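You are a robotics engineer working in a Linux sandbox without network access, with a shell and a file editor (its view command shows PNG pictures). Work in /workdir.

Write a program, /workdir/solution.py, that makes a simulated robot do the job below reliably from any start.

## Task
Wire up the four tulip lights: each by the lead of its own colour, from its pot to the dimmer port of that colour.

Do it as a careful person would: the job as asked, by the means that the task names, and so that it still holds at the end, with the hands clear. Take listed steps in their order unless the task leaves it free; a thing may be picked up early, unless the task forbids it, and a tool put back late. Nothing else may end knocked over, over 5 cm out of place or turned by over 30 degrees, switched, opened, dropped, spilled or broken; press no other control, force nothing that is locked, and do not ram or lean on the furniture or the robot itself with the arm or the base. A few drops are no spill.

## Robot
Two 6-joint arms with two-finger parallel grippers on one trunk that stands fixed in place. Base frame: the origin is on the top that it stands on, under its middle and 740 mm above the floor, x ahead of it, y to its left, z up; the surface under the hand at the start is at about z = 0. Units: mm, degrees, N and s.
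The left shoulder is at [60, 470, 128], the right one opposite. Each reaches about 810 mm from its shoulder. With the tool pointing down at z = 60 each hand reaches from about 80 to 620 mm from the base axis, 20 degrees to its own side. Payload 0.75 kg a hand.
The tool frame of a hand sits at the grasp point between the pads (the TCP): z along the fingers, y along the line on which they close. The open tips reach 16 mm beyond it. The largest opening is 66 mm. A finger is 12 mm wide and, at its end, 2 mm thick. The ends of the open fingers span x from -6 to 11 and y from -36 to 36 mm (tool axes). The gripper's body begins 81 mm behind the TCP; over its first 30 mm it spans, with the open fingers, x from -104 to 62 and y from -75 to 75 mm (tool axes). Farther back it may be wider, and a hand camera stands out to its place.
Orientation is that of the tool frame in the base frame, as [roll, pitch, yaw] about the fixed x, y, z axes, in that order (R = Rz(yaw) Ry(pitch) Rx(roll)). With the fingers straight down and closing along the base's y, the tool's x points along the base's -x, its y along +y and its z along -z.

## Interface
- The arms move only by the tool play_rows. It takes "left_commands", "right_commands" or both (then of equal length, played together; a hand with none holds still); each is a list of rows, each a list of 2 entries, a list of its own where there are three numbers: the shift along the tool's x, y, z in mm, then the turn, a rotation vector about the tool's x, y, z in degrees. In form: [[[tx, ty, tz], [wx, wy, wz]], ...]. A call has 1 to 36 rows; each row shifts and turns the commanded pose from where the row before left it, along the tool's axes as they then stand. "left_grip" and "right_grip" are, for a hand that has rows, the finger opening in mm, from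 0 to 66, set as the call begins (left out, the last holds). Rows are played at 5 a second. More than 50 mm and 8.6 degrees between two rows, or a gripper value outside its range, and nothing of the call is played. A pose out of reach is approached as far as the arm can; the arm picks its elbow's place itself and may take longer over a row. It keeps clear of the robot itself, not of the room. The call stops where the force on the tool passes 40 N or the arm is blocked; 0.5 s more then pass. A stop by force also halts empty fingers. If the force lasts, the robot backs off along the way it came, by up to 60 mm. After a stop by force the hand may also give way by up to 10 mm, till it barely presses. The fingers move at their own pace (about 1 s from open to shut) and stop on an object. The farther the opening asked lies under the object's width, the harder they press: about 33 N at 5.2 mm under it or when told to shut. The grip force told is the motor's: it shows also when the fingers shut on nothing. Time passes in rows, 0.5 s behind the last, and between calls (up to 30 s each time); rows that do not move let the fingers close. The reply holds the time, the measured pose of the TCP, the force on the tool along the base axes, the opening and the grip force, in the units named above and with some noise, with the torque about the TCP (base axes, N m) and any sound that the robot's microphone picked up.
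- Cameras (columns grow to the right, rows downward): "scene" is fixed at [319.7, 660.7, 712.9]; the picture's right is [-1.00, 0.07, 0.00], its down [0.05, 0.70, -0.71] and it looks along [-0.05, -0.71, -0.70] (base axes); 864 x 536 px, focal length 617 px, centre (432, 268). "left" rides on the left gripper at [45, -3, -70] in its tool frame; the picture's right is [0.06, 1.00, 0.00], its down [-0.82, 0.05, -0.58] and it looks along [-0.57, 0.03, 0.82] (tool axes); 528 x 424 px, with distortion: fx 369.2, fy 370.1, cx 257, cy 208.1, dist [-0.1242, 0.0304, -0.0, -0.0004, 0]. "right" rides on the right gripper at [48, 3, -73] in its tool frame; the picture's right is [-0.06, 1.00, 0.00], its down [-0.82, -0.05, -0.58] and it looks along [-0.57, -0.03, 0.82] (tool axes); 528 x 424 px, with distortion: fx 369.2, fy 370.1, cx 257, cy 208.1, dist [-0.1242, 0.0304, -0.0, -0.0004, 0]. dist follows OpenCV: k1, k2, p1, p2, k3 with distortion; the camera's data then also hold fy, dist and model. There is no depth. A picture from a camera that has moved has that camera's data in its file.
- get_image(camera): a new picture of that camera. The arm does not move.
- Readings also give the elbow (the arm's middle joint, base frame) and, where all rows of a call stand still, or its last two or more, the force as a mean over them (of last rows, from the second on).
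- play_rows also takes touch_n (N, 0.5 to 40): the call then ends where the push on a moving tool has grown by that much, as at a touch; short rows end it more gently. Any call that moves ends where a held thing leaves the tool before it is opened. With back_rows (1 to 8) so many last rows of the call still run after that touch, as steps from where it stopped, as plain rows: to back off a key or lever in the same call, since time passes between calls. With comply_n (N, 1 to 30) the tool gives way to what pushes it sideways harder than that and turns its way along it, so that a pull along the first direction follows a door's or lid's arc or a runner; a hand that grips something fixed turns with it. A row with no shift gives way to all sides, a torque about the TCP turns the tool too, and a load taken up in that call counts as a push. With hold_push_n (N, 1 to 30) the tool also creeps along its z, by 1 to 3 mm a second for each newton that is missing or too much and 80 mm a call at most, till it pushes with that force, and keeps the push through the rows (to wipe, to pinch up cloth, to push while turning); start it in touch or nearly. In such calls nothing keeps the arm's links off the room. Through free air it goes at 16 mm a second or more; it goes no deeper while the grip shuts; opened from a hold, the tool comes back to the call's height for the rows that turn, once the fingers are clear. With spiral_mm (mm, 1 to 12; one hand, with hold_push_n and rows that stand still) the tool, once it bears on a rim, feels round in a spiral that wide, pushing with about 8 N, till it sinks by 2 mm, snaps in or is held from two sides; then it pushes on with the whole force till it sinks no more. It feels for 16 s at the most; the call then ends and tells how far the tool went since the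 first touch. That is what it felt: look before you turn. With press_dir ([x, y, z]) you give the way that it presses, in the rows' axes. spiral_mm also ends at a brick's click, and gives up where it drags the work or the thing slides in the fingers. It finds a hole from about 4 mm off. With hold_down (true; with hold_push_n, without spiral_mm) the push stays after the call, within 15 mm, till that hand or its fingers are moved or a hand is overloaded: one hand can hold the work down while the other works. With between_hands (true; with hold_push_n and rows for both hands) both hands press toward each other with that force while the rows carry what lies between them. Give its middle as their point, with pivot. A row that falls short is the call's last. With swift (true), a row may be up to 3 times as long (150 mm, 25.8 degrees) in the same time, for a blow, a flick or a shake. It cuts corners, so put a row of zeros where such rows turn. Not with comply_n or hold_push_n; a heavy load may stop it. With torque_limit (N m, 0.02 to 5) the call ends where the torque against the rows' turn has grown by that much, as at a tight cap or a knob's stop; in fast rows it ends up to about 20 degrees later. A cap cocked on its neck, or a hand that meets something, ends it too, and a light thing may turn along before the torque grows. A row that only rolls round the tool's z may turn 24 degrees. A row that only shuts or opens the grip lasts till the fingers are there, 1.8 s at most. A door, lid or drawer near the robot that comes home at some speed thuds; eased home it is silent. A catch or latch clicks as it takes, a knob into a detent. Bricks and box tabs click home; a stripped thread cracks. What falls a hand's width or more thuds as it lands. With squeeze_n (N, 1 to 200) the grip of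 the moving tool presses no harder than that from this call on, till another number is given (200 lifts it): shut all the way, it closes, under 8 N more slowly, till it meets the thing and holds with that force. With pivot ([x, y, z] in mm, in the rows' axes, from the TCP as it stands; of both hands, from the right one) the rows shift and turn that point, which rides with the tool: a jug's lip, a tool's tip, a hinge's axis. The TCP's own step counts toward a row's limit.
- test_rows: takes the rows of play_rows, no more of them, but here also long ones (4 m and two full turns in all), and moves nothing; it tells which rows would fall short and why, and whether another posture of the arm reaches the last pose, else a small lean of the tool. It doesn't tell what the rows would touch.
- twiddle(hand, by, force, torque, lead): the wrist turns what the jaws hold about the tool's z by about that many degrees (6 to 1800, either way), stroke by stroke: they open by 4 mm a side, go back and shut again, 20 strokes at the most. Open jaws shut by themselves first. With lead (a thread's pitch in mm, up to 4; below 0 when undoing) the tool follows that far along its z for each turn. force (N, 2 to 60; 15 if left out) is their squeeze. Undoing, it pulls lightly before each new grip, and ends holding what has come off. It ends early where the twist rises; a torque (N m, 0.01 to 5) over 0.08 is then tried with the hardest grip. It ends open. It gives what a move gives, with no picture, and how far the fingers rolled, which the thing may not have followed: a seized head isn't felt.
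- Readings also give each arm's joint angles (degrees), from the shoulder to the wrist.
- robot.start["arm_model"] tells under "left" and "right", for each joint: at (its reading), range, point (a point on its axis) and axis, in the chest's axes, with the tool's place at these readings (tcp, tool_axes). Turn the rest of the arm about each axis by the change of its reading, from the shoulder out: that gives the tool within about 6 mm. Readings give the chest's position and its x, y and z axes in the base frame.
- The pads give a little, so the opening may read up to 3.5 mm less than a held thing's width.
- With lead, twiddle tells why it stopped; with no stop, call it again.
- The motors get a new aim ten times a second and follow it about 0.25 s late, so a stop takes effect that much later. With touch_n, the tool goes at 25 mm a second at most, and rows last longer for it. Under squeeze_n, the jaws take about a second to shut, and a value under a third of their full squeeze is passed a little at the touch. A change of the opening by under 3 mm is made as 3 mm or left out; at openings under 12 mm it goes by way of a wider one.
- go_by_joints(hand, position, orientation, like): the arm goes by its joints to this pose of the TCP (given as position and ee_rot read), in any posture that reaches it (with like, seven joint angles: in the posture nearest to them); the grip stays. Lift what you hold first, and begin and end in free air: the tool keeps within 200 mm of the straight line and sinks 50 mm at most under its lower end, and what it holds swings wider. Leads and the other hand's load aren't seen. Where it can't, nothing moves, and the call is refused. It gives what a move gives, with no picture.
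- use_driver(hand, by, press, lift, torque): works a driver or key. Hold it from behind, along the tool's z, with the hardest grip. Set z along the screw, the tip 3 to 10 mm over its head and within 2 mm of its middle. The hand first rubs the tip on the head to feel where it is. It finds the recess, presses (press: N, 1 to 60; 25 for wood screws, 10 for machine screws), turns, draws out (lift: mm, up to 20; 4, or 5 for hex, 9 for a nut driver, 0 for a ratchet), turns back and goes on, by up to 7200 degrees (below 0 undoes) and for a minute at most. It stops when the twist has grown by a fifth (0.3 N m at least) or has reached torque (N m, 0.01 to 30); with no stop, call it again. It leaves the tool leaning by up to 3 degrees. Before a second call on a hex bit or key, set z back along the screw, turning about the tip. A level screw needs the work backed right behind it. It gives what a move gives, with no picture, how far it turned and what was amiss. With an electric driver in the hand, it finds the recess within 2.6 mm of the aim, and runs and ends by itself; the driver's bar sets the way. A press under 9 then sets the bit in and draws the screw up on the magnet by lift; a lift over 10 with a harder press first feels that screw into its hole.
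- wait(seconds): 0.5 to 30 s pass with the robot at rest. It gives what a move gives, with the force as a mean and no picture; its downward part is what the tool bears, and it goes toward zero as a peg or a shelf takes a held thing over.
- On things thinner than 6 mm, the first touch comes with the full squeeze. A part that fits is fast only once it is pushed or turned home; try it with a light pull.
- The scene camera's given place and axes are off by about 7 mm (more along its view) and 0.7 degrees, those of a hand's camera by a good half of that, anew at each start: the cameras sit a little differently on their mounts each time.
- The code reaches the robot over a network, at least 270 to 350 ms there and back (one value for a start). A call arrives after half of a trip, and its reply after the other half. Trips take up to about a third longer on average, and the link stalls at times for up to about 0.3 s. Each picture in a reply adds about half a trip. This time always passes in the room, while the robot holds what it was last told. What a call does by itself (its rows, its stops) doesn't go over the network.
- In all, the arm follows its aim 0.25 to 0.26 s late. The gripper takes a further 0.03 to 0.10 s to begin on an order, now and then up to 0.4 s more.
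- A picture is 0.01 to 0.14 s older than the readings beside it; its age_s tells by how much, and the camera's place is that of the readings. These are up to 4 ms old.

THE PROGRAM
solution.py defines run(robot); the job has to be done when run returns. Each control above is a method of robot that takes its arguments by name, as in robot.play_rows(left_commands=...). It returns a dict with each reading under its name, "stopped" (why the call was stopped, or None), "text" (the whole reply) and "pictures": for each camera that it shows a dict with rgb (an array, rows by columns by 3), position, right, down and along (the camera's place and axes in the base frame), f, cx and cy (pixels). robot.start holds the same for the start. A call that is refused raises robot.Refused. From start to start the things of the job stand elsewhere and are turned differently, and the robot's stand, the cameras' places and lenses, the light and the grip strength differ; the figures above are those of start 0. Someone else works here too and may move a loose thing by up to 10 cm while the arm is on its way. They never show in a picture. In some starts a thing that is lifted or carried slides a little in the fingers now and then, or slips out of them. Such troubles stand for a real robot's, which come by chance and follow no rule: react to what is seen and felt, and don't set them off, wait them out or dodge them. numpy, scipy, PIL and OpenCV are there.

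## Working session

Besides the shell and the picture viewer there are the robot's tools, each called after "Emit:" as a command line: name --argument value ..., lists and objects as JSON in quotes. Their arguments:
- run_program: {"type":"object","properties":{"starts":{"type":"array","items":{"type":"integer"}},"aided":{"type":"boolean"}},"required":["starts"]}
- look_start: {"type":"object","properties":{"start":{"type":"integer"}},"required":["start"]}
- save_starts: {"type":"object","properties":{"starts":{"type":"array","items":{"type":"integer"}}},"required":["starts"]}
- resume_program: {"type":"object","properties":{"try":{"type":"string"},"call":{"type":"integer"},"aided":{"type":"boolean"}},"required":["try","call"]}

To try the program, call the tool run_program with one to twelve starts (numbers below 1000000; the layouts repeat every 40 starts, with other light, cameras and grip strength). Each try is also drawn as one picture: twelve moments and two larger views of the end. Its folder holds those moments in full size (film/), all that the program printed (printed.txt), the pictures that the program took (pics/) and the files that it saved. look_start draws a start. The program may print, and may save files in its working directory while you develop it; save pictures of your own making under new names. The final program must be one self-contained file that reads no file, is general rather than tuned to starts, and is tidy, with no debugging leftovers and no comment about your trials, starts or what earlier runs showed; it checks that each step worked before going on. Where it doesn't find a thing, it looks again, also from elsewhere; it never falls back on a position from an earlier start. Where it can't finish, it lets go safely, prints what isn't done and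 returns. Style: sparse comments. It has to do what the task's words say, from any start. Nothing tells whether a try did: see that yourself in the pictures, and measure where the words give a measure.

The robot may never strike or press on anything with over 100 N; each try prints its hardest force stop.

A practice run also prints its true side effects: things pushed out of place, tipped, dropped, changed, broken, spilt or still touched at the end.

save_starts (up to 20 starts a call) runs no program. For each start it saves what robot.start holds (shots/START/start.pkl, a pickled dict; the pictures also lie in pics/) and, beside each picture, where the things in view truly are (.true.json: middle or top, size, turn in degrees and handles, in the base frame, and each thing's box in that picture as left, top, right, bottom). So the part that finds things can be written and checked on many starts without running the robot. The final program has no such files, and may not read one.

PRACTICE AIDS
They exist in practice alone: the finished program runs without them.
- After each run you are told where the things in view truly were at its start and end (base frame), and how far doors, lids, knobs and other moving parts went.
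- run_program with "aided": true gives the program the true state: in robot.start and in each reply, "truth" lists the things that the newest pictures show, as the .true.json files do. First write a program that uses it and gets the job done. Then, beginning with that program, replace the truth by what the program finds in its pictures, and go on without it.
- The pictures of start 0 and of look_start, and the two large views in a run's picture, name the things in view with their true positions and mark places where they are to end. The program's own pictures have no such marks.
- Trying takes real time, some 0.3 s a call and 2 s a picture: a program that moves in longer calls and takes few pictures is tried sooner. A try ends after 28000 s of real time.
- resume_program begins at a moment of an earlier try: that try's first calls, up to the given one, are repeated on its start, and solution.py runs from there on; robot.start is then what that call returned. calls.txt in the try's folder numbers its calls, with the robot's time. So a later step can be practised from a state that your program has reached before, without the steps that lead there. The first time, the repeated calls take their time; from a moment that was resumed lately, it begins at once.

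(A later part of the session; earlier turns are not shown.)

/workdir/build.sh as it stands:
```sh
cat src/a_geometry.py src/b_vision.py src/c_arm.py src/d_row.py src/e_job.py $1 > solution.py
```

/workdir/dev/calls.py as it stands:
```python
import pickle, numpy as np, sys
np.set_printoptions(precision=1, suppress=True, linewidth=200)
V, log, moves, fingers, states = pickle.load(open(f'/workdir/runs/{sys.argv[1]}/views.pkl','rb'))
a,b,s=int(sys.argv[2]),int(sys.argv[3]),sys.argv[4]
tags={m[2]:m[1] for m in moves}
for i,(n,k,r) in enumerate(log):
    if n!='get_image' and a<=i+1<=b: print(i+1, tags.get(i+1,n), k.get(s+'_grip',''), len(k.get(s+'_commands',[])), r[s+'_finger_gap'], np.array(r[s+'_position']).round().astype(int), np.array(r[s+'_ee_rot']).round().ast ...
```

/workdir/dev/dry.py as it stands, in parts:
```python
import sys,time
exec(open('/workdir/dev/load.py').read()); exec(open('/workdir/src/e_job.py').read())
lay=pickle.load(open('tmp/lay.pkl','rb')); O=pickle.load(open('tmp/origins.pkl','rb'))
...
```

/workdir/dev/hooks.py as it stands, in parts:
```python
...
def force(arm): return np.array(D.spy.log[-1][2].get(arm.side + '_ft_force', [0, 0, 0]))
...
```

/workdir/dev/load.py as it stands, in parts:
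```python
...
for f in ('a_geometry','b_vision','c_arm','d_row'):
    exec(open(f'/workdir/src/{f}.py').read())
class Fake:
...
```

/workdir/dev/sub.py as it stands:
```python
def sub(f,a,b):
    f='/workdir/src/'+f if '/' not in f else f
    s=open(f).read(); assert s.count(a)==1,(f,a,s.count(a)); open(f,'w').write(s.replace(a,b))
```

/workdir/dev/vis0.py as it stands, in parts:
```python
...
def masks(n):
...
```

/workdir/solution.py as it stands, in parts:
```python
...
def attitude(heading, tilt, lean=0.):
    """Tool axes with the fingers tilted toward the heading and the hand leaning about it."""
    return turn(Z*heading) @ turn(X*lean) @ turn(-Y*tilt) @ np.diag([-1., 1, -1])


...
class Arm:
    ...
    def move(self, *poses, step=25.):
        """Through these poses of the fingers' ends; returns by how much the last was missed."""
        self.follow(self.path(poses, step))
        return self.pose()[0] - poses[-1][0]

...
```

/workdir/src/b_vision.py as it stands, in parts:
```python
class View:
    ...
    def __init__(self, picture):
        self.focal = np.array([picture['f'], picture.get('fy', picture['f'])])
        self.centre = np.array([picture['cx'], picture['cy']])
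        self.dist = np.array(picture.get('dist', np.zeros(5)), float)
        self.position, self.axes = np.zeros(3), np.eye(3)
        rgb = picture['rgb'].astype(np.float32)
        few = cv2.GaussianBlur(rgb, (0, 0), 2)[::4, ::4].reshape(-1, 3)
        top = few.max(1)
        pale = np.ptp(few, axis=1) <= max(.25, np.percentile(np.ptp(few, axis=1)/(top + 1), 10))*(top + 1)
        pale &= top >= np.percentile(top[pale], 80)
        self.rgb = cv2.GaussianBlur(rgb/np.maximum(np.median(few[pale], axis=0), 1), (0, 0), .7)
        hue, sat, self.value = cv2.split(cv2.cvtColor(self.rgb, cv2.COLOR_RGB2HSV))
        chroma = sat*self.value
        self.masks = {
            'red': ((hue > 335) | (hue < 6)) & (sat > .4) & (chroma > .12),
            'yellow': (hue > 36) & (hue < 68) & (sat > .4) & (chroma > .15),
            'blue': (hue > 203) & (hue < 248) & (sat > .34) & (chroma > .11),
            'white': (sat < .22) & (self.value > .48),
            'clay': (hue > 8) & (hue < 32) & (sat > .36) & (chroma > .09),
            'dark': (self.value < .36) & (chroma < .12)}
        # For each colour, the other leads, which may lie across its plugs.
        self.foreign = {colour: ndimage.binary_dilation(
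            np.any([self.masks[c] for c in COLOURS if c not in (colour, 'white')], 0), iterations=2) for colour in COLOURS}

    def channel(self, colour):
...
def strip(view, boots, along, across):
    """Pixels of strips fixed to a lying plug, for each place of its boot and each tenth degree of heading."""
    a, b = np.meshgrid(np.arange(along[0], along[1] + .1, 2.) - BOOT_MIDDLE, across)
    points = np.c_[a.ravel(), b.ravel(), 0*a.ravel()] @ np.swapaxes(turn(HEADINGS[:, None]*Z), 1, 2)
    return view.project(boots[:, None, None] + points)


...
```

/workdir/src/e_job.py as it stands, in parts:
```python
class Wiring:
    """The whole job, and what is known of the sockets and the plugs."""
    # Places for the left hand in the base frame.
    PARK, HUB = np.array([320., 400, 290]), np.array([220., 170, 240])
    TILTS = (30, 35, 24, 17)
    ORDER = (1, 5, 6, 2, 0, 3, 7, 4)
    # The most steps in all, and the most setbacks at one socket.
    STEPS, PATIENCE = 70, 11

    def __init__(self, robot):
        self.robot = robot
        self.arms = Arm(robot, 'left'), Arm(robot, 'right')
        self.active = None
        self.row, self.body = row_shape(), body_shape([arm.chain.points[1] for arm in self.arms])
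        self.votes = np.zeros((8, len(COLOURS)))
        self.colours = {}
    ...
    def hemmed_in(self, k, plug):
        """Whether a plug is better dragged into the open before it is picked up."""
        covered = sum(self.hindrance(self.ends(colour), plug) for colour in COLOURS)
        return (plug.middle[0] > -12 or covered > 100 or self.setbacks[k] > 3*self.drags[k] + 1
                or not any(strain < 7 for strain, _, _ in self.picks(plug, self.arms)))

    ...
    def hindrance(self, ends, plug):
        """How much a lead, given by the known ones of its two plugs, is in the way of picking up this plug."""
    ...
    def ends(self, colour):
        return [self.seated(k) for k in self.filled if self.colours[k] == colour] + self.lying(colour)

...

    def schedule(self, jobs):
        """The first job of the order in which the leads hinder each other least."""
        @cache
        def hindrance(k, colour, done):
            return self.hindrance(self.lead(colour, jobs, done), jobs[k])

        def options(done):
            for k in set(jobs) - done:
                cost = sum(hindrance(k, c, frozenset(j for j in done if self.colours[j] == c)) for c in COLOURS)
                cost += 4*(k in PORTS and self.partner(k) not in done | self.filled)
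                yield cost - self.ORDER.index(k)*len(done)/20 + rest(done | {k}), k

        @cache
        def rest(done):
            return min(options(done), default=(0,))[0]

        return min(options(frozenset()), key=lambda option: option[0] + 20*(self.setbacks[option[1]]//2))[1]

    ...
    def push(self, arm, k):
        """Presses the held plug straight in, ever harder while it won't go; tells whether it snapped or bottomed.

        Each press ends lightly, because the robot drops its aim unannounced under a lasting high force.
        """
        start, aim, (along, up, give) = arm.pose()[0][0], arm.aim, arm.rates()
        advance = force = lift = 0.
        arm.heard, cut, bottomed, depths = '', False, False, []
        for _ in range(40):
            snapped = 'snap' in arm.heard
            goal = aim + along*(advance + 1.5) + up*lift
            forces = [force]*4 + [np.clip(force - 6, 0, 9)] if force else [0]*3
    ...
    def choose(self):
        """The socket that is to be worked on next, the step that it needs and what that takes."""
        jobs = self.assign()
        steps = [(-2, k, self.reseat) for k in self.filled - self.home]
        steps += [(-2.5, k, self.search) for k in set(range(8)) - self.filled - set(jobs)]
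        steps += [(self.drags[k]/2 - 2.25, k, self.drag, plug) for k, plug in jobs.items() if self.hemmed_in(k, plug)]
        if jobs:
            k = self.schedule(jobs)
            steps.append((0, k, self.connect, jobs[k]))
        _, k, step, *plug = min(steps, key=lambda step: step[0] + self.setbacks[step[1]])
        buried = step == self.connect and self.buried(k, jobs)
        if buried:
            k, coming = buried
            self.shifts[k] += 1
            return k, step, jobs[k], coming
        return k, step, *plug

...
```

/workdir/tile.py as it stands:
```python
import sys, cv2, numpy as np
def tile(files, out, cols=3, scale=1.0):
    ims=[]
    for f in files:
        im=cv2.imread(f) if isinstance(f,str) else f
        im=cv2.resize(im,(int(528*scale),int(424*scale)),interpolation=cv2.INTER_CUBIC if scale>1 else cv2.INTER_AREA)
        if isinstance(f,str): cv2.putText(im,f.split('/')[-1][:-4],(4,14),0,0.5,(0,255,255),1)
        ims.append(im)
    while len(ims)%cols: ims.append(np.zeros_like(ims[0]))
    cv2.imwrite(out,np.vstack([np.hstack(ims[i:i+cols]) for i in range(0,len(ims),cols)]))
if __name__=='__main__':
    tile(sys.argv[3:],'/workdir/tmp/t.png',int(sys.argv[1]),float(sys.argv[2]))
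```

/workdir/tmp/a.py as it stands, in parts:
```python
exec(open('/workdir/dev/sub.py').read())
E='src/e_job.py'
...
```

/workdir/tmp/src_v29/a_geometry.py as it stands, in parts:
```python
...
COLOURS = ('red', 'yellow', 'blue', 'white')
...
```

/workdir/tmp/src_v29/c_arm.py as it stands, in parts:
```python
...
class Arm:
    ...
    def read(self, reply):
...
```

```bash
cd /workdir && R=runs/034_start9; sed -n '/=== drag 5/,/=== connect 0/p' $R/log.txt | grep -E '===|STOPPED|examined|  gap|lay |>>.*stopped|over|approach' | head -20 | cut -c1-170; python3 dev/calls.py 034_start9 120 161 left | cut -c1-110 | head -50; ls $R | sed -n '/v03[4-9]/p;/v04[0-6]/p' | tr '\n' ' '
```

```text
[116 v35] === drag 5 white [-45.3  25.6   6.9] h-61.9 r-0.2 s0.82  144.0
[118 v36] examined white [-47.2  26.6  10.9] h-53.5 r-18.5 s0.87 T[ 8.4  1.7 -1.7] h-53 r-13
[123 v36]   approach [ 0.2  0.1 -0.7]
[125 v37]   over NUDGED [ 1.1  5.6 -1.9] 3 white [-42.1  29.    9. ] h-50.0 r-4.8 s0.79 T[10.2  0.3 -1.8] h-51 r-4
[132 v37]   gap 0.0
[132 v37] drag STOPPED the boot of a white plug was missed
[132 v37] recover
[137 v38] === drag 5 white [-19.3  46.8   6.9] h-27.4 r0.6 s0.84  169.53535080800904
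[145 v42] examined white [-20.   47.2   6.9] h-26.3 r0.5 s0.86 T[ 9.2  2.1 -0.7] h-27 r0
[150 v42]   approach [ 0.8 -0.3 -0.8]
[152 v43]   over  [-0.4 -0.1  0.2] -0 white [-20.4  47.3   7.1] h-26.6 r0.8 s0.87 T[ 8.6  2.  -0.9] h-27 r0
[158 v43]   gap 6.2
[160 v43] drag STOPPED the hand did not get where it was sent
[160 v43] recover
[167 v45] === connect 0 red [-72.  283.8   6.8] h-13.0 r-0.6 s0.90  0.0
[407 v100] === drag 5 white [-44.1  95.1   6.9] h39.1 r-1.0 s0.82  144.37954928857104
[409 v101] examined white [-44.9  95.3   6.9] h39.5 r-0.2 s0.78 T[10.   0.8 -0.5] h39 r0
[414 v101]   approach [-0.5 -0.8  0.2]
[416 v102]   over  [-0.1 -0.1  0.3] -1 white [-44.9  95.1   7.2] h38.7 r0.3 s0.73 T[10.   1.  -0.9] h39 r0
[418 v102]   gap 5.5
120 grip 2.0 2 2.1 [294  39  68] [-176   37  144] [0 1 4] [ 67  15 111 -37  25  60] 
121 follow  1 2.1 [295  36  76] [-175   38  144] [ 1 -1 -8] [ 67  14 110 -36  25  59] 
122 follow  7 2.1 [305  30  50] [-176   37  144] [-5 10  3] [ 66  19 109 -39  23  61] 
123 follow  6 2.1 [306  29  49] [-176   37  144] [-5 10  3] [ 66  19 108 -38  22  61] 
124 grip 17.0 2 17.0 [307  28  50] [-176   37  144] [-4 10  2] [ 66  19 108 -39  22  61] 
126 follow  4 17.0 [318  24  37] [-176   37  147] [-4  9  4] [ 66  22 106 -42  23  66] 
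127 follow  5 17.3 [326  16  29] [-176   37  147] [-7 11  8] [ 65  25 104 -43  22  67] 
128 follow  2 17.2 [326  16  27] [-176   37  147] [ 0 -3 11] [ 65  25 104 -44  22  67] 
129 follow  2 17.3 [326  17  27] [-176   37  147] [ 0  0 11] [ 65  25 104 -43  22  67] 
130 follow  2 17.2 [325  17  26] [-176   37  147] [ 4 -2 12] [ 65  25 104 -43  22  66] 
131 follow  1 17.2 [325  17  26] [-176   37  147] [ 5 -5 13] [ 65  25 104 -43  22  67] 
132 grip 0 2 0.0 [329  22  25] [-176   37  147] [ 1  7 16] [ 65  25 104 -43  23  67] 
133 go_by_joints  0 0.0 [330  22  26] [-177   37  147] [-2  4  5] [ 65  25 104 -43  23  66] 
134 grip 22.0 2 21.5 [325  19  27] [-177   37  146] [-4  2  5] [ 65  25 104 -44  23  67] 
135 follow  7 22.0 [292  36  46] [-178   36  146] [  5 -12  -6] [ 69  19 109 -42  27  68] 
136 follow 66.0 10 65.6 [226 176 108] [-176   22  158] [  6 -10  -2] [ 68 -10 128 -18  45  56] 
138 follow 66.0 9 65.6 [319  50  70] [-178   25  154] [ 1 -2  6] [ 64  19  98 -20  43  50] 
140 follow 66.0 5 65.6 [298  59 138] [-178   12  156] [-7 10 -4] [63 17 85 -7 67 40] 
142 follow 66.0 8 65.6 [316  10  67] [-176   25 -169] [ 0 -2  5] [ 70  32  78 -27  63  90] 
144 follow 66.0 12 65.6 [338  95  92] [180  28 121] [ 0 -1  6] [ 52  10 109   6  33 -11] 
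146 follow  7 65.6 [314  49  70] [-175   36  156] [ 0 -2  6] [ 67  16 108 -41  31  72] 
147 grip 2.0 2 1.8 [314  50  68] [-175   36  156] [ 0 -1  5] [ 67  16 108 -42  31  73] 
148 follow  6 1.8 [329  36  41] [-175   36  157] [-5 11  3] [ 66  22 105 -44  29  75] 
149 follow  6 1.8 [329  33  43] [-175   36  156] [-5 10  4] [ 66  23 104 -44  29  74] 
150 follow  6 1.8 [330  34  40] [-176   36  156] [-5 10  3] [ 66  23 104 -44  29  75] 
151 grip 17.0 2 16.8 [330  33  41] [-176   36  156] [-5 11  3] [ 66  23 104 -44  29  75] 
153 follow  6 16.6 [342  26  27] [-175   37  156] [-5  8  7] [ 65  26 102 -46  27  76] 
154 follow  2 16.7 [342  27  26] [-175   37  156] [ 2 -4 10] [ 65  26 102 -46  27  77] 
155 follow  2 16.6 [342  27  25] [-175   36  156] [3 0 8] [ 64  26 102 -46  27  76] 
156 follow  1 16.9 [342  28  25] [-175   36  156] [2 3 9] [ 65  26 102 -45  27  76] 
157 follow  1 16.4 [342  28  25] [-175   36  156] [ 2 -1 13] [ 65  26 102 -46  27  76] 
158 grip 0 2 6.2 [340  26  25] [-175   36  156] [ 2 -4 13] [ 65  26 102 -46  27  76] 
159 follow  10 5.9 [307  44  41] [-175   38  158] [ 25 -16   4] [ 69  20 110 -52  29  87] 
160 go_by_joints  0 1.4 [304  47  37] [-175   37  158] [-4 10  3] [ 69  20 110 -52  29  86] 
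161 go_by_joints  0 1.4 [304  47  37] [-175   37  158] [ 0 -2  3] [ 69  20 110 -52  29  87] 
v034_insert.jpg v035_look_at_survey.jpg v036_look_at_examine.jpg v037_pinch.jpg v038_look_at_look_with_either.jpg v039_look_at_examine.jpg v040_look_at_examine.jpg v041_look_at_examine.jpg v042_look_at_examine.jpg v043_pinch.jpg v044_look_at_look_with_either.jpg v045_look_at_look_with_either.jpg v046_look_at_examine.jpg 
```

```bash
cd /workdir && R=runs/034_start9; python3 tile.py 4 .75 $R/v036_* $R/v037_* $R/v038_* $R/v042_* $R/v043_* $R/v045_* $R/v101_* $R/v102_*
```

```text
(no output)
```

View /workdir/tmp/t.png

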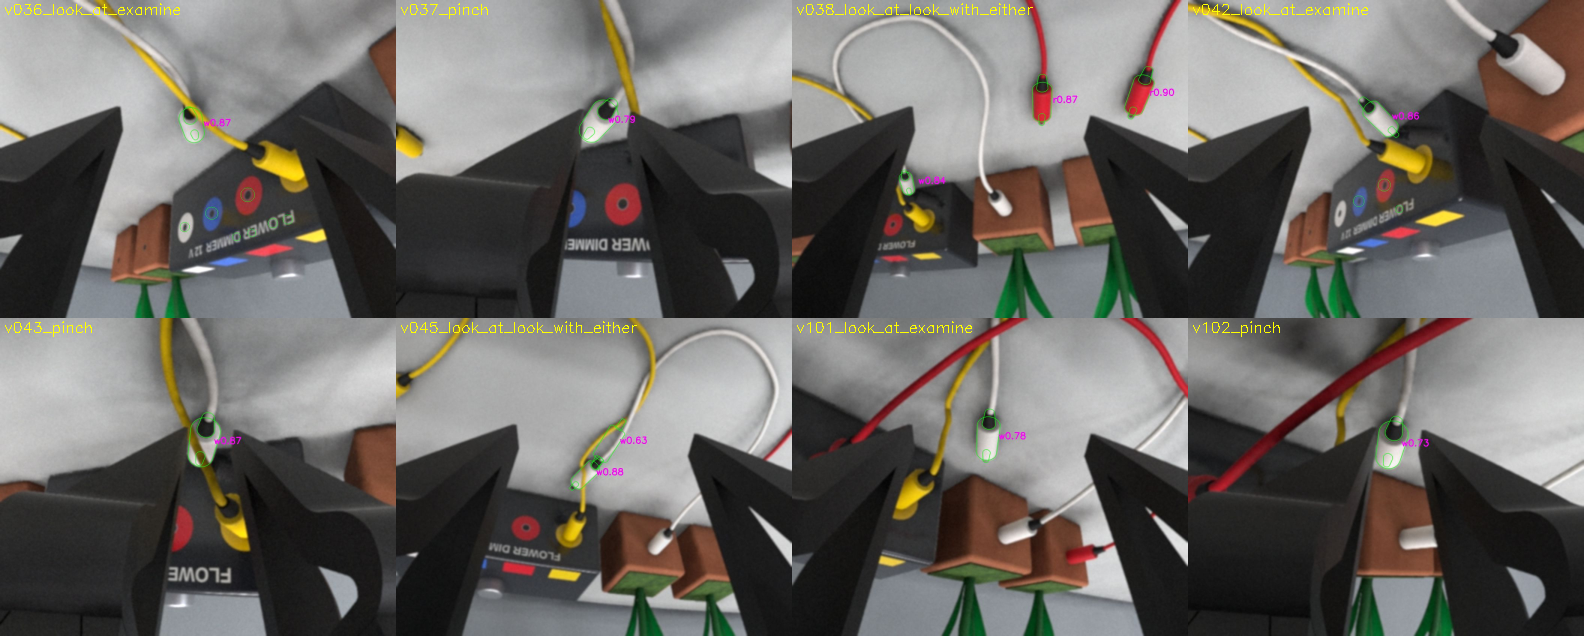

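```bash
cd /workdir && python3 - <<'E'
exec(open('dev/sub.py').read())
f='src/e_job.py'
sub(f,'''        covered = sum(self.hindrance(self.ends(colour), plug) for colour in COLOURS)
        return (plug.middle[0] > -12 or covered > 100 or self.setbacks[k] > 3*self.drags[k] + 1
''','''        covered = sum(self.hindrance(self.ends(colour), plug) for colour in COLOURS) > 100
        return (plug.middle[0] > -12 or self.setbacks[k] >= 2*self.drags[k] + (0 if covered else 2)
''')
sub(f,"option[0] + 20*(self.setbacks[option[1]]//2))[1]","option[0] + 1000*self.demotion(option[1]))[1]")
sub(f,'''    def schedule(self, jobs):''','''    def demotion(self, k):
        """A socket that has given much trouble waits for the others."""
        return (self.setbacks[k] + self.drags[k])//6

    def schedule(self, jobs):''')
s=open(f).read()
i=s.index("        steps = [(-2, k, self.reseat)"); j=s.index("        buried = step ==")
s=s[:i]+'''        steps = [(k, self.search) for k in set(range(8)) - self.filled - set(jobs)]
        steps += [(k, self.reseat) for k in self.filled - self.home]
        steps += [(k, self.drag, plug) for k, plug in jobs.items() if self.hemmed_in(k, plug)]
        if jobs:
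            k = self.schedule(jobs)
            steps.append((k, self.connect, jobs[k]))
        k, step, *plug = min(steps, key=lambda step: self.demotion(step[0]))
'''+s[j:]
s=s.replace("STEPS, PATIENCE = 70, 11","STEPS, PATIENCE = 80, 14")
open(f,'w').write(s)
E
sed -n '/def choose/,$p' src/e_job.py
```

```text
    def choose(self):
        """The socket that is to be worked on next, the step that it needs and what that takes."""
        jobs = self.assign()
        steps = [(k, self.search) for k in set(range(8)) - self.filled - set(jobs)]
        steps += [(k, self.reseat) for k in self.filled - self.home]
        steps += [(k, self.drag, plug) for k, plug in jobs.items() if self.hemmed_in(k, plug)]
        if jobs:
            k = self.schedule(jobs)
            steps.append((k, self.connect, jobs[k]))
        k, step, *plug = min(steps, key=lambda step: self.demotion(step[0]))
        buried = step == self.connect and self.buried(k, jobs)
        if buried:
            k, coming = buried
            self.shifts[k] += 1
            return k, step, jobs[k], coming
        return k, step, *plug

    def attempt(self, k, step, *details):
        try:
            step(k, *details)
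        except TROUBLE:
            self.setbacks[k] += 1
            for plug in details[:1]:
                self.forget(plug)
            self.recover()

    def work(self):
        self.prepare()
        inspections = 0
        for _ in range(self.STEPS):
            k, *step = self.choose()
            if self.setbacks[k] > self.PATIENCE:
                return
            self.attempt(k, *step)
            if len(self.home) == 8 and inspections < 3:
                inspections += 1
                self.inspect()
            if len(self.home) == 8:
                return

    def report(self):
        for k in sorted(set(range(8)) - self.home):
            name = self.colours.get(k, f'number {k + 1}')
            print(f"Not done: no plug is known to be home in the {name} {'pot' if k in POTS else 'port'}.")


def run(robot):
    job = Wiring(robot)
    try:
        job.work()
    except Exception as trouble:
        print(f'Given up: {trouble}.')
        job.recover()
    with suppress(*TROUBLE):
        job.use(None)
    job.report()
```

```bash
cd /workdir && sh build.sh && awk 'length>120{print FILENAME": "FNR": "length": "$0}' src/*.py; python3 -m pyflakes solution.py 2>&1 | head; python3 - <<'E'
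import re,ast
s=open('/workdir/solution.py').read()
t=ast.parse(s)
names=[n.name for n in ast.walk(t) if isinstance(n,(ast.FunctionDef,ast.ClassDef))]+re.findall(r'\b[A-Z][A-Z_]{2,}\b',s)+re.findall(r'self\.(\w+)',s)
print([n for n in set(names) if len(re.findall(r'\b'+n+r'\b',s))<2 and not n.startswith('__')])
print(len(s.split('\n')), [m.start() for m in re.finditer(r'\n{4,}',s)])
E
```

```text
src/b_vision.py: 27: 123:             np.any([self.masks[c] for c in COLOURS if c not in (colour, 'white')], 0), iterations=2) for colour in COLOURS}
src/d_row.py: 81: 124:     return (np.linalg.norm(np.maximum(outside, 0), axis=-1) - balls[:, 3:] + np.minimum(outside.max(-1), 0)).min(initial=99)
src/e_job.py: 217: 122:         for x, y, z in (215, 0, 200), (265, 0, 150), (265, s*70, 150), (215, s*70, 140), (275, -s*20, 120), (200, 0, 130):
python3.13: No module named pyflakes
['CHAIN_APPROX_NONE', 'RETR_CCOMP', 'INTER_LINEAR']
1577 [36777, 38872]
```

```bash
cd /workdir && python3 - <<'E'
exec(open('dev/sub.py').read())
sub('src/b_vision.py','''        self.foreign = {colour: ndimage.binary_dilation(
            np.any([self.masks[c] for c in COLOURS if c not in (colour, 'white')], 0), iterations=2) for colour in COLOURS}
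''','''        self.foreign = {}
        for colour in COLOURS:
            others = np.any([self.masks[other] for other in COLOURS if other not in (colour, 'white')], 0)
            self.foreign[colour] = ndimage.binary_dilation(others, iterations=2)
''')
sub('src/d_row.py','''    return (np.linalg.norm(np.maximum(outside, 0), axis=-1) - balls[:, 3:] + np.minimum(outside.max(-1), 0)).min(initial=99)''',
'''    distances = np.linalg.norm(np.maximum(outside, 0), axis=-1) + np.minimum(outside.max(-1), 0)
    return (distances - balls[:, 3:]).min(initial=99)''')
sub('src/e_job.py','''        for x, y, z in (215, 0, 200), (265, 0, 150), (265, s*70, 150), (215, s*70, 140), (275, -s*20, 120), (200, 0, 130):
            with suppress(Stopped):
                arm.move((np.array([x, y - 20, z]), attitude(0, 5)))
''','''        for x, y, z in self.LOOKOUTS:
            with suppress(Stopped):
                arm.move((np.array([x, s*y - 20, z]), attitude(0, 5)))
''')
sub('src/e_job.py','''    TILTS = (30''','''    LOOKOUTS = (215, 0, 200), (265, 0, 150), (265, 70, 150), (215, 70, 140), (275, -20, 120), (200, 0, 130)
    TILTS = (30''')
sub('src/e_job.py',"Each press ends lightly, because the robot drops its aim unannounced under a lasting high force.","Each press ends lightly, so that the robot does not back off from a lasting force.")
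import re
s=open('build.sh').read(); print(s)
for f in 'a_geometry b_vision c_arm d_row e_job'.split():
    p=f'src/{f}.py'; t=re.sub(r'\n{4,}','\n\n\n',open(p).read()).strip('\n')+'\n'
    open(p,'w').write(('' if f[0]=='a' else '\n\n')+t)
E
sh build.sh; python3 -c "
import re;s=open('/workdir/solution.py').read();print([m.start() for m in re.finditer(r'\n{4,}',s)], max(map(len,s.split('\n'))))"; sh build.sh dev/hooks.py;  python3 dev/dry.py plain 0 18 3; cp -r src tmp/src_v30
```

```text
cat src/a_geometry.py src/b_vision.py src/c_arm.py src/d_row.py src/e_job.py $1 > solution.py

[] 119
3 [450.  30.] 8 9s ['shift2[-124.  -12.]', 'lay[-90. -40.]', 'P4', 'shift7[ -68. -166.]', 'lay[ -70. -180.]', 'under2:17'] []
```

Emit:
run_program --starts '[49]' --aided true

```text
start 49: the program ran to its end; ended at 712 s after 402 calls; force stops 0; side effects: none; picture: runs/035_start49/film.png
truly, at the start (base frame, mm): red lead middle [212.0, 255.0, 3.0]; red plug middle [326.0, 264.0, 7.0], turned -103.0 degrees; red plug middle [310.0, 194.0, 7.0], turned -103.0 degrees; white lead middle [210.0, 21.0, 3.0]; white plug middle [319.0, 57.0, 7.0], turned -90.0 degrees; white plug middle [319.0, -15.0, 7.0], turned -90.0 degrees; yellow lead middle [225.0, -51.0, 4.0]; yellow plug middle [340.0, -59.0, 7.0], turned -113.0 degrees; yellow plug middle [311.0, -126.0, 7.0], turned -113.0 degrees; blue lead middle [156.0, -183.0, 3.0]; blue plug middle [271.0, -176.0, 7.0], turned -105.0 degrees; blue plug middle [252.0, -245.0, 7.0], turned -105.0 degrees
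truly, at the end (base frame, mm): red lead middle [289.0, 116.0, 22.0]; red plug middle [386.0, 230.0, 45.0], turned -90.0 degrees; red plug middle [386.0, 1.0, 45.0], turned -90.0 degrees; white lead middle [289.0, 28.0, 19.0]; white plug middle [386.0, 135.0, 45.0], turned -89.0 degrees; white plug middle [386.0, -83.0, 45.0], turned -91.0 degrees; yellow lead middle [296.0, -60.0, 15.0]; yellow plug middle [385.0, 43.0, 45.0], turned -90.0 degrees; yellow plug middle [386.0, -175.0, 45.0], turned -90.0 degrees; blue lead middle [290.0, -157.0, 19.0]; blue plug middle [386.0, -41.0, 45.0], turned -89.0 degrees; blue plug middle [386.0, -270.0, 45.0], turned -91.0 degrees
home 8 grip 33.7 | c1 L F18 | c2 L F22 | d5 under145 nudged !129:t of a white plug was missed search | d5 under211 | c0 L F22 | c7 R F14 | c4 R F14 | c6 R F22 | c5 under58 R F10 | c3 L F22 | inspect
```

Emit:
run_program --starts '[40,41,42,43,44,45,46,47,48,50,51,52]' --aided true

```text
start 40: the program ran to its end; ended at 670 s after 390 calls; force stops 1, the hardest at 40 N; side effects: none; picture: runs/036_start40/film.png
truly, at the start (base frame, mm): red lead middle [308.0, 292.0, 3.0]; red plug middle [422.0, 304.0, 7.0], turned -102.0 degrees; red plug middle [406.0, 234.0, 7.0], turned -102.0 degrees; white lead middle [316.0, 156.0, 3.0]; white plug middle [426.0, 187.0, 7.0], turned -92.0 degrees; white plug middle [424.0, 116.0, 7.0], turned -92.0 degrees; yellow lead middle [245.0, -19.0, 3.0]; yellow plug middle [359.0, -28.0, 7.0], turned -112.0 degrees; yellow plug middle [331.0, -94.0, 7.0], turned -112.0 degrees; blue lead middle [184.0, -159.0, 3.0]; blue plug middle [298.0, -153.0, 7.0], turned -105.0 degrees; blue plug middle [279.0, -222.0, 7.0], turned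 -105.0 degrees
truly, at the end (base frame, mm): red lead middle [339.0, 166.0, 21.0]; red plug middle [436.0, 280.0, 45.0], turned -90.0 degrees; red plug middle [436.0, 51.0, 45.0], turned -90.0 degrees; white lead middle [339.0, 76.0, 20.0]; white plug middle [436.0, 185.0, 45.0], turned -90.0 degrees; white plug middle [436.0, -33.0, 45.0], turned -90.0 degrees; yellow lead middle [339.0, -17.0, 19.0]; yellow plug middle [436.0, 93.0, 45.0], turned -90.0 degrees; yellow plug middle [436.0, -125.0, 45.0], turned -91.0 degrees; blue lead middle [340.0, -105.0, 21.0]; blue plug middle [436.0, 9.0, 45.0], turned -90.0 degrees; blue plug middle [436.0, -220.0, 45.0], turned -91.0 degrees
home 8 grip 33.8 | c1 L F22 | shift2 L25 lay | c5 L lean-10 F14 | c6 R F26 | c2 L F26 | c0 L F22 | c3 L F22 | c7 R F22 | c4 R F14 | inspect

start 41: the program ran to its end; ended at 668 s after 382 calls; force stops 0; side effects: none; picture: runs/036_start41/film.png
truly, at the start (base frame, mm): red lead middle [196.0, 272.0, 3.0]; red plug middle [307.0, 297.0, 7.0], turned -95.0 degrees; red plug middle [301.0, 226.0, 7.0], turned -95.0 degrees; white lead middle [249.0, 95.0, 3.0]; white plug middle [362.0, 115.0, 7.0], turned -98.0 degrees; white plug middle [351.0, 44.0, 7.0], turned -98.0 degrees; yellow lead middle [227.0, -104.0, 3.0]; yellow plug middle [320.0, -38.0, 7.0], turned -73.0 degrees; yellow plug middle [341.0, -107.0, 7.0], turned -73.0 degrees; blue lead middle [205.0, -231.0, 3.0]; blue plug middle [309.0, -184.0, 7.0], turned -84.0 degrees; blue plug middle [317.0, -255.0, 7.0], turned -84.0 degrees
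truly, at the end (base frame, mm): red lead middle [289.0, 165.0, 21.0]; red plug middle [385.0, 280.0, 45.0], turned -89.0 degrees; red plug middle [386.0, 51.0, 45.0], turned -90.0 degrees; white lead middle [289.0, 77.0, 19.0]; white plug middle [386.0, 185.0, 45.0], turned -90.0 degrees; white plug middle [386.0, -33.0, 45.0], turned -90.0 degrees; yellow lead middle [288.0, -17.0, 19.0]; yellow plug middle [386.0, 93.0, 45.0], turned -90.0 degrees; yellow plug middle [385.0, -124.0, 45.0], turned -91.0 degrees; blue lead middle [290.0, -105.0, 22.0]; blue plug middle [386.0, 9.0, 45.0], turned -90.0 degrees; blue plug middle [386.0, -220.0, 45.0], turned -91.0 degrees
home 8 grip 33.7 | c1 L F18 | c6 R F18 | c2 L F18 | c5 L F18 | c0 L F10 | c3 L F18 | c7 R F22 | c4 R F14 | inspect

start 42: the program ran to its end; ended at 967 s after 518 calls; force stops 3, the hardest at 40 N; side effects: none; picture: runs/036_start42/film.png
truly, at the start (base frame, mm): red lead middle [151.0, 162.0, 3.0]; red plug middle [257.0, 204.0, 7.0], turned -86.0 degrees; red plug middle [262.0, 133.0, 7.0], turned -86.0 degrees; white lead middle [244.0, 36.0, 3.0]; white plug middle [357.0, 54.0, 7.0], turned -99.0 degrees; white plug middle [346.0, -17.0, 7.0], turned -99.0 degrees; yellow lead middle [159.0, -82.0, 3.0]; yellow plug middle [260.0, -27.0, 7.0], turned -79.0 degrees; yellow plug middle [273.0, -97.0, 7.0], turned -79.0 degrees; blue lead middle [179.0, -277.0, 3.0]; blue plug middle [261.0, -197.0, 7.0], turned -64.0 degrees; blue plug middle [292.0, -262.0, 7.0], turned -64.0 degrees
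truly, at the end (base frame, mm): red lead middle [295.0, 116.0, 18.0]; red plug middle [386.0, 230.0, 45.0], turned -89.0 degrees; red plug middle [385.0, 1.0, 44.0], turned -89.0 degrees; white lead middle [288.0, 26.0, 20.0]; white plug middle [386.0, 135.0, 45.0], turned -90.0 degrees; white plug middle [386.0, -83.0, 45.0], turned -90.0 degrees; yellow lead middle [290.0, -59.0, 18.0]; yellow plug middle [385.0, 43.0, 45.0], turned -90.0 degrees; yellow plug middle [386.0, -174.0, 45.0], turned -91.0 degrees; blue lead middle [290.0, -155.0, 20.0]; blue plug middle [386.0, -41.0, 45.0], turned -90.0 degrees; blue plug middle [386.0, -270.0, 44.0], turned -91.0 degrees
home 8 grip 33.8 | shift3 L25 lay | c1 L F14 | c6 R F18 search !163:a blue plug was not found search !199:a blue plug was not found search | d4 under68 blind | c2 under18 moved | c2 R lean10 lean10 F30 | c0 L F22 | c3 L F14 | c5 under35 R F10 | c7 R F14 x7:-14.9 | c4 R24 F14 | inspect

start 43: the program ran to its end; ended at 778 s after 425 calls; force stops 0; side effects: none; picture: runs/036_start43/film.png
truly, at the start (base frame, mm): red lead middle [293.0, 274.0, 3.0]; red plug middle [397.0, 323.0, 7.0], turned -83.0 degrees; red plug middle [406.0, 252.0, 7.0], turned -83.0 degrees; white lead middle [263.0, 86.0, 3.0]; white plug middle [366.0, 135.0, 7.0], turned -82.0 degrees; white plug middle [376.0, 64.0, 7.0], turned -82.0 degrees; yellow lead middle [214.0, 3.0, 4.0]; yellow plug middle [326.0, 18.0, 7.0], turned -99.0 degrees; yellow plug middle [317.0, -50.0, 7.0], turned -102.0 degrees; blue lead middle [288.0, -71.0, 3.0]; blue plug middle [402.0, -67.0, 7.0], turned -106.0 degrees; blue plug middle [382.0, -136.0, 7.0], turned -106.0 degrees
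truly, at the end (base frame, mm): red lead middle [340.0, 166.0, 22.0]; red plug middle [436.0, 280.0, 45.0], turned -91.0 degrees; red plug middle [436.0, 51.0, 45.0], turned -90.0 degrees; white lead middle [339.0, 78.0, 20.0]; white plug middle [436.0, 185.0, 45.0], turned -90.0 degrees; white plug middle [435.0, -32.0, 45.0], turned -92.0 degrees; yellow lead middle [338.0, -19.0, 21.0]; yellow plug middle [436.0, 93.0, 45.0], turned -89.0 degrees; yellow plug middle [436.0, -125.0, 45.0], turned -90.0 degrees; blue lead middle [341.0, -103.0, 19.0]; blue plug middle [436.0, 9.0, 45.0], turned -89.0 degrees; blue plug middle [436.0, -220.0, 45.0], turned -90.0 degrees
home 8 grip 33.7 | c1 L F22 | shift2 L25 lay | c4 R lean10 F10 | c5 L lean-10 F18 | shift7 R25 lay | c6 R F26 | c2 under55 L F22 | c0 L F14 | c3 L F22 | c7 R F18 | inspect

start 44: the program ran to its end; ended at 664 s after 383 calls; force stops 0; side effects: none; picture: runs/036_start44/film.png
truly, at the start (base frame, mm): red lead middle [240.0, 348.0, 3.0]; red plug middle [348.0, 313.0, 7.0], turned -126.0 degrees; red plug middle [306.0, 255.0, 7.0], turned -126.0 degrees; white lead middle [206.0, 164.0, 4.0]; white plug middle [320.0, 155.0, 7.0], turned -112.0 degrees; white plug middle [293.0, 90.0, 7.0], turned -113.0 degrees; yellow lead middle [269.0, 104.0, 3.0]; yellow plug middle [380.0, 76.0, 7.0], turned -123.0 degrees; yellow plug middle [341.0, 15.0, 7.0], turned -123.0 degrees; blue lead middle [237.0, -222.0, 3.0]; blue plug middle [351.0, -215.0, 7.0], turned -105.0 degrees; blue plug middle [333.0, -284.0, 7.0], turned -105.0 degrees
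truly, at the end (base frame, mm): red lead middle [290.0, 165.0, 21.0]; red plug middle [386.0, 280.0, 45.0], turned -90.0 degrees; red plug middle [386.0, 51.0, 45.0], turned -89.0 degrees; white lead middle [288.0, 73.0, 19.0]; white plug middle [385.0, 185.0, 45.0], turned -89.0 degrees; white plug middle [385.0, -33.0, 45.0], turned -91.0 degrees; yellow lead middle [289.0, -14.0, 19.0]; yellow plug middle [386.0, 93.0, 45.0], turned -90.0 degrees; yellow plug middle [386.0, -125.0, 45.0], turned -91.0 degrees; blue lead middle [290.0, -104.0, 19.0]; blue plug middle [385.0, 9.0, 44.0], turned -90.0 degrees; blue plug middle [386.0, -220.0, 45.0], turned -90.0 degrees
home 8 grip 31.6 | c1 L F18 | c5 L F26 | c6 R24 F14 | c2 L F10 | c0 L24 lean-20 nomouth F10 | c3 L F14 | c4 R F14 | c7 R nomouth F18 | inspect

start 45: the program ran to its end; ended at 670 s after 388 calls; force stops 0; side effects: none; picture: runs/036_start45/film.png
truly, at the start (base frame, mm): red lead middle [238.0, 208.0, 3.0]; red plug middle [353.0, 201.0, 7.0], turned -112.0 degrees; red plug middle [326.0, 135.0, 7.0], turned -112.0 degrees; white lead middle [194.0, 65.0, 3.0]; white plug middle [309.0, 62.0, 7.0], turned -110.0 degrees; white plug middle [285.0, -5.0, 7.0], turned -110.0 degrees; yellow lead middle [233.0, -75.0, 3.0]; yellow plug middle [345.0, -99.0, 7.0], turned -120.0 degrees; yellow plug middle [309.0, -161.0, 7.0], turned -120.0 degrees; blue lead middle [143.0, -287.0, 3.0]; blue plug middle [219.0, -201.0, 7.0], turned -60.0 degrees; blue plug middle [255.0, -263.0, 7.0], turned -60.0 degrees
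truly, at the end (base frame, mm): red lead middle [289.0, 114.0, 21.0]; red plug middle [386.0, 230.0, 45.0], turned -89.0 degrees; red plug middle [386.0, 1.0, 45.0], turned -91.0 degrees; white lead middle [289.0, 28.0, 19.0]; white plug middle [385.0, 135.0, 45.0], turned -89.0 degrees; white plug middle [386.0, -83.0, 45.0], turned -90.0 degrees; yellow lead middle [288.0, -65.0, 20.0]; yellow plug middle [386.0, 43.0, 45.0], turned -90.0 degrees; yellow plug middle [386.0, -175.0, 45.0], turned -91.0 degrees; blue lead middle [290.0, -156.0, 20.0]; blue plug middle [386.0, -41.0, 45.0], turned -90.0 degrees; blue plug middle [386.0, -270.0, 45.0], turned -90.0 degrees
home 8 grip 33.8 | c3 L F26 | c1 L F26 | c2 L F14 | c0 L F18 | c5 under7 R F10 | c6 R F10 | c7 R24 F14 | c4 R24 F14FAILED F26 | inspect

start 46: the program ran to its end; ended at 618 s after 362 calls; force stops 0; side effects: none; picture: runs/036_start46/film.png
truly, at the start (base frame, mm): red lead middle [292.0, 246.0, 3.0]; red plug middle [393.0, 301.0, 7.0], turned -80.0 degrees; red plug middle [405.0, 230.0, 7.0], turned -80.0 degrees; white lead middle [305.0, 85.0, 3.0]; white plug middle [418.0, 68.0, 7.0], turned -117.0 degrees; white plug middle [386.0, 4.0, 7.0], turned -117.0 degrees; yellow lead middle [241.0, -41.0, 3.0]; yellow plug middle [355.0, -54.0, 7.0], turned -115.0 degrees; yellow plug middle [325.0, -119.0, 7.0], turned -115.0 degrees; blue lead middle [314.0, -197.0, 3.0]; blue plug middle [399.0, -121.0, 7.0], turned -66.0 degrees; blue plug middle [428.0, -186.0, 7.0], turned -66.0 degrees
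truly, at the end (base frame, mm): red lead middle [340.0, 115.0, 20.0]; red plug middle [436.0, 230.0, 45.0], turned -90.0 degrees; red plug middle [436.0, 1.0, 45.0], turned -90.0 degrees; white lead middle [339.0, 27.0, 18.0]; white plug middle [436.0, 135.0, 45.0], turned -90.0 degrees; white plug middle [436.0, -83.0, 45.0], turned -91.0 degrees; yellow lead middle [338.0, -68.0, 20.0]; yellow plug middle [436.0, 43.0, 45.0], turned -90.0 degrees; yellow plug middle [436.0, -175.0, 45.0], turned -90.0 degrees; blue lead middle [340.0, -157.0, 19.0]; blue plug middle [435.0, -41.0, 44.0], turned -90.0 degrees; blue plug middle [436.0, -270.0, 45.0], turned -90.0 degrees
home 8 grip 30.7 | c1 L F14 | c7 R F22 | c6 under19 R F14 | c2 R lean10 F10 | c5 R F22 | c3 L F14 | c0 L F3 | c4 R F22 | inspect

start 47: the program ran to its end; ended at 650 s after 377 calls; force stops 0; side effects: none; picture: runs/036_start47/film.png
truly, at the start (base frame, mm): red lead middle [261.0, 251.0, 3.0]; red plug middle [364.0, 300.0, 7.0], turned -83.0 degrees; red plug middle [373.0, 229.0, 7.0], turned -83.0 degrees; white lead middle [227.0, 86.0, 3.0]; white plug middle [341.0, 99.0, 7.0], turned -102.0 degrees; white plug middle [326.0, 28.0, 7.0], turned -102.0 degrees; yellow lead middle [208.0, -92.0, 3.0]; yellow plug middle [304.0, -29.0, 7.0], turned -75.0 degrees; yellow plug middle [322.0, -98.0, 7.0], turned -75.0 degrees; blue lead middle [187.0, -188.0, 4.0]; blue plug middle [293.0, -145.0, 7.0], turned -86.0 degrees; blue plug middle [298.0, -216.0, 7.0], turned -87.0 degrees
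truly, at the end (base frame, mm): red lead middle [289.0, 166.0, 22.0]; red plug middle [386.0, 280.0, 45.0], turned -90.0 degrees; red plug middle [386.0, 51.0, 45.0], turned -90.0 degrees; white lead middle [289.0, 80.0, 19.0]; white plug middle [386.0, 185.0, 45.0], turned -90.0 degrees; white plug middle [386.0, -33.0, 45.0], turned -90.0 degrees; yellow lead middle [288.0, -18.0, 20.0]; yellow plug middle [385.0, 93.0, 45.0], turned -89.0 degrees; yellow plug middle [386.0, -125.0, 45.0], turned -90.0 degrees; blue lead middle [290.0, -106.0, 21.0]; blue plug middle [386.0, 9.0, 45.0], turned -90.0 degrees; blue plug middle [386.0, -220.0, 45.0], turned -90.0 degrees
home 8 grip 33.7 | shift4 R25 lay | c6 R F22 | c0 L F18 | c3 L F10 | c1 L F22 | c2 L F10 | c5 under5 L F10 | c7 R F26 | c4 R F18 | inspect

start 48: the program ran to its end; ended at 753 s after 414 calls; force stops 0; side effects: none; picture: runs/036_start48/film.png
truly, at the start (base frame, mm): red lead middle [251.0, 229.0, 3.0]; red plug middle [365.0, 223.0, 7.0], turned -111.0 degrees; red plug middle [339.0, 156.0, 7.0], turned -111.0 degrees; white lead middle [164.0, 13.0, 3.0]; white plug middle [267.0, 64.0, 7.0], turned -81.0 degrees; white plug middle [277.0, -7.0, 7.0], turned -81.0 degrees; yellow lead middle [240.0, -167.0, 3.0]; yellow plug middle [322.0, -89.0, 7.0], turned -64.0 degrees; yellow plug middle [354.0, -154.0, 7.0], turned -66.0 degrees; blue lead middle [255.0, -277.0, 4.0]; blue plug middle [356.0, -223.0, 7.0], turned -80.0 degrees; blue plug middle [368.0, -295.0, 7.0], turned -81.0 degrees
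truly, at the end (base frame, mm): red lead middle [289.0, 116.0, 21.0]; red plug middle [386.0, 230.0, 45.0], turned -89.0 degrees; red plug middle [386.0, 1.0, 45.0], turned -90.0 degrees; white lead middle [290.0, 30.0, 17.0]; white plug middle [386.0, 135.0, 45.0], turned -89.0 degrees; white plug middle [386.0, -83.0, 45.0], turned -90.0 degrees; yellow lead middle [306.0, -51.0, 24.0]; yellow plug middle [386.0, 43.0, 45.0], turned -90.0 degrees; yellow plug middle [386.0, -174.0, 45.0], turned -91.0 degrees; blue lead middle [291.0, -155.0, 19.0]; blue plug middle [386.0, -41.0, 45.0], turned -90.0 degrees; blue plug middle [386.0, -270.0, 45.0], turned -91.0 degrees
home 8 grip 33.8 | c1 L F18 | c6 R F10 | shift5 L25 lay | c2 R lean10 F18 | c5 R F22 search | d4 under144 | c0 L F10 | c3 under15 L F10 | c7 R nomouth F22 | c4 R F26 | inspect

start 50: the program ran to its end; ended at 632 s after 375 calls; force stops 1, the hardest at 40 N; side effects: none; picture: runs/036_start50/film.png
truly, at the start (base frame, mm): red lead middle [220.0, 192.0, 3.0]; red plug middle [335.0, 201.0, 7.0], turned -104.0 degrees; red plug middle [316.0, 131.0, 7.0], turned -104.0 degrees; white lead middle [306.0, 115.0, 3.0]; white plug middle [420.0, 101.0, 7.0], turned -115.0 degrees; white plug middle [389.0, 36.0, 7.0], turned -115.0 degrees; yellow lead middle [256.0, -155.0, 3.0]; yellow plug middle [359.0, -105.0, 7.0], turned -83.0 degrees; yellow plug middle [368.0, -176.0, 7.0], turned -83.0 degrees; blue lead middle [307.0, -213.0, 5.0]; blue plug middle [419.0, -246.0, 7.0], turned -126.0 degrees; blue plug middle [378.0, -303.0, 7.0], turned -126.0 degrees
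truly, at the end (base frame, mm): red lead middle [340.0, 115.0, 20.0]; red plug middle [436.0, 230.0, 45.0], turned -89.0 degrees; red plug middle [436.0, 1.0, 45.0], turned -90.0 degrees; white lead middle [339.0, 27.0, 21.0]; white plug middle [436.0, 135.0, 45.0], turned -89.0 degrees; white plug middle [435.0, -83.0, 46.0], turned -89.0 degrees; yellow lead middle [337.0, -68.0, 23.0]; yellow plug middle [436.0, 43.0, 45.0], turned -90.0 degrees; yellow plug middle [436.0, -175.0, 45.0], turned -91.0 degrees; blue lead middle [338.0, -154.0, 21.0]; blue plug middle [436.0, -41.0, 45.0], turned -90.0 degrees; blue plug middle [436.0, -270.0, 45.0], turned -91.0 degrees
home 8 grip 33.7 | c1 L F26 | c0 L F18 | c3 under13 L F14 | c5 L lean-30 F38 | c4 R F14 | c6 R nomouth F18 | c2 under5 R lean10 F18 | c7 moved | c7 R F6 | inspect

start 51: the program ran to its end; ended at 772 s after 437 calls; force stops 0; side effects: none; picture: runs/036_start51/film.png
truly, at the start (base frame, mm): red lead middle [231.0, 220.0, 3.0]; red plug middle [343.0, 243.0, 7.0], turned -96.0 degrees; red plug middle [335.0, 172.0, 7.0], turned -96.0 degrees; white lead middle [284.0, 40.0, 4.0]; white plug middle [391.0, 105.0, 7.0], turned -69.0 degrees; white plug middle [390.0, 23.0, 7.0], turned -80.0 degrees; yellow lead middle [268.0, -77.0, 3.0]; yellow plug middle [369.0, -71.0, 7.0], turned -111.0 degrees; yellow plug middle [371.0, -158.0, 7.0], turned -112.0 degrees; blue lead middle [335.0, -216.0, 3.0]; blue plug middle [449.0, -223.0, 7.0], turned -111.0 degrees; blue plug middle [422.0, -290.0, 7.0], turned -112.0 degrees
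truly, at the end (base frame, mm): red lead middle [339.0, 116.0, 21.0]; red plug middle [436.0, 230.0, 45.0], turned -90.0 degrees; red plug middle [435.0, 1.0, 45.0], turned -90.0 degrees; white lead middle [339.0, 26.0, 19.0]; white plug middle [436.0, 135.0, 45.0], turned -90.0 degrees; white plug middle [436.0, -83.0, 45.0], turned -90.0 degrees; yellow lead middle [344.0, -69.0, 14.0]; yellow plug middle [435.0, 43.0, 44.0], turned -91.0 degrees; yellow plug middle [436.0, -175.0, 45.0], turned -90.0 degrees; blue lead middle [340.0, -156.0, 21.0]; blue plug middle [436.0, -41.0, 45.0], turned -90.0 degrees; blue plug middle [436.0, -270.0, 45.0], turned -90.0 degrees
home 8 grip 32.9 | d4 | c1 L F22 | c6 R F14 | c2 L F18 | c5 under97 R35 !185:get down beside a white plug search | d5 under128 | c5 under15 R nudged F22 | c0 L F22 | c3 L F26 | c7 R F22 | c4 under3 R35 F22 | inspect x2:-14.8

start 52: the program ran to its end; ended at 1070 s after 607 calls; force stops 3, the hardest at 42 N; side effects: none; picture: runs/036_start52/film.png
truly, at the start (base frame, mm): red lead middle [212.0, 216.0, 4.0]; red plug middle [280.0, 309.0, 7.0], turned -55.0 degrees; red plug middle [321.0, 250.0, 7.0], turned -55.0 degrees; white lead middle [197.0, 136.0, 4.0]; white plug middle [307.0, 157.0, 7.0], turned -99.0 degrees; white plug middle [302.0, 85.0, 7.0], turned -97.0 degrees; yellow lead middle [184.0, 96.0, 3.0]; yellow plug middle [296.0, 121.0, 7.0], turned -94.0 degrees; yellow plug middle [288.0, 50.0, 7.0], turned -96.0 degrees; blue lead middle [94.0, -198.0, 3.0]; blue plug middle [203.0, -164.0, 7.0], turned -91.0 degrees; blue plug middle [202.0, -236.0, 7.0], turned -91.0 degrees
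truly, at the end (base frame, mm): red lead middle [238.0, 163.0, 26.0]; red plug middle [335.0, 280.0, 45.0], turned -89.0 degrees; red plug middle [336.0, 51.0, 45.0], turned -90.0 degrees; white lead middle [251.0, 90.0, 34.0]; white plug middle [336.0, -33.0, 45.0], turned -90.0 degrees; white plug middle [335.0, 185.0, 45.0], turned -89.0 degrees; yellow lead middle [246.0, -5.0, 17.0]; yellow plug middle [335.0, 93.0, 44.0], turned -88.0 degrees; yellow plug middle [336.0, -125.0, 45.0], turned -90.0 degrees; blue lead middle [240.0, -108.0, 20.0]; blue plug middle [335.0, 8.0, 45.0], turned -87.0 degrees; blue plug middle [336.0, -220.0, 45.0], turned -90.0 degrees
home 8 grip 33.9 | c6 R F18 | c0 L F10 | c3 under4 L F22 | c1 L !163:pose is now the measured one search | c1 L !181:get down beside a white plug search | d1 | c2 under62 L F18 | c1 under4 L F14 x1:-15.4 | c5 under48 L !296:not sit right in the fingers search | c5 under60 L !314:g has shifted in the fingers lay | d5 !335:id not get where it was sent search | d5 under113 !363:pose is now the measured one | c7 R F22 | c4 R F10 search | d5 under139 !458:pose is now the measured one search | c5 under94 L F22 | inspect x2:-15.5 | r2 x2:-15.1 F26bottomed x2:-15.6 !542:a yellow plug is not home | r2 x2:-15.2 F22botto
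```

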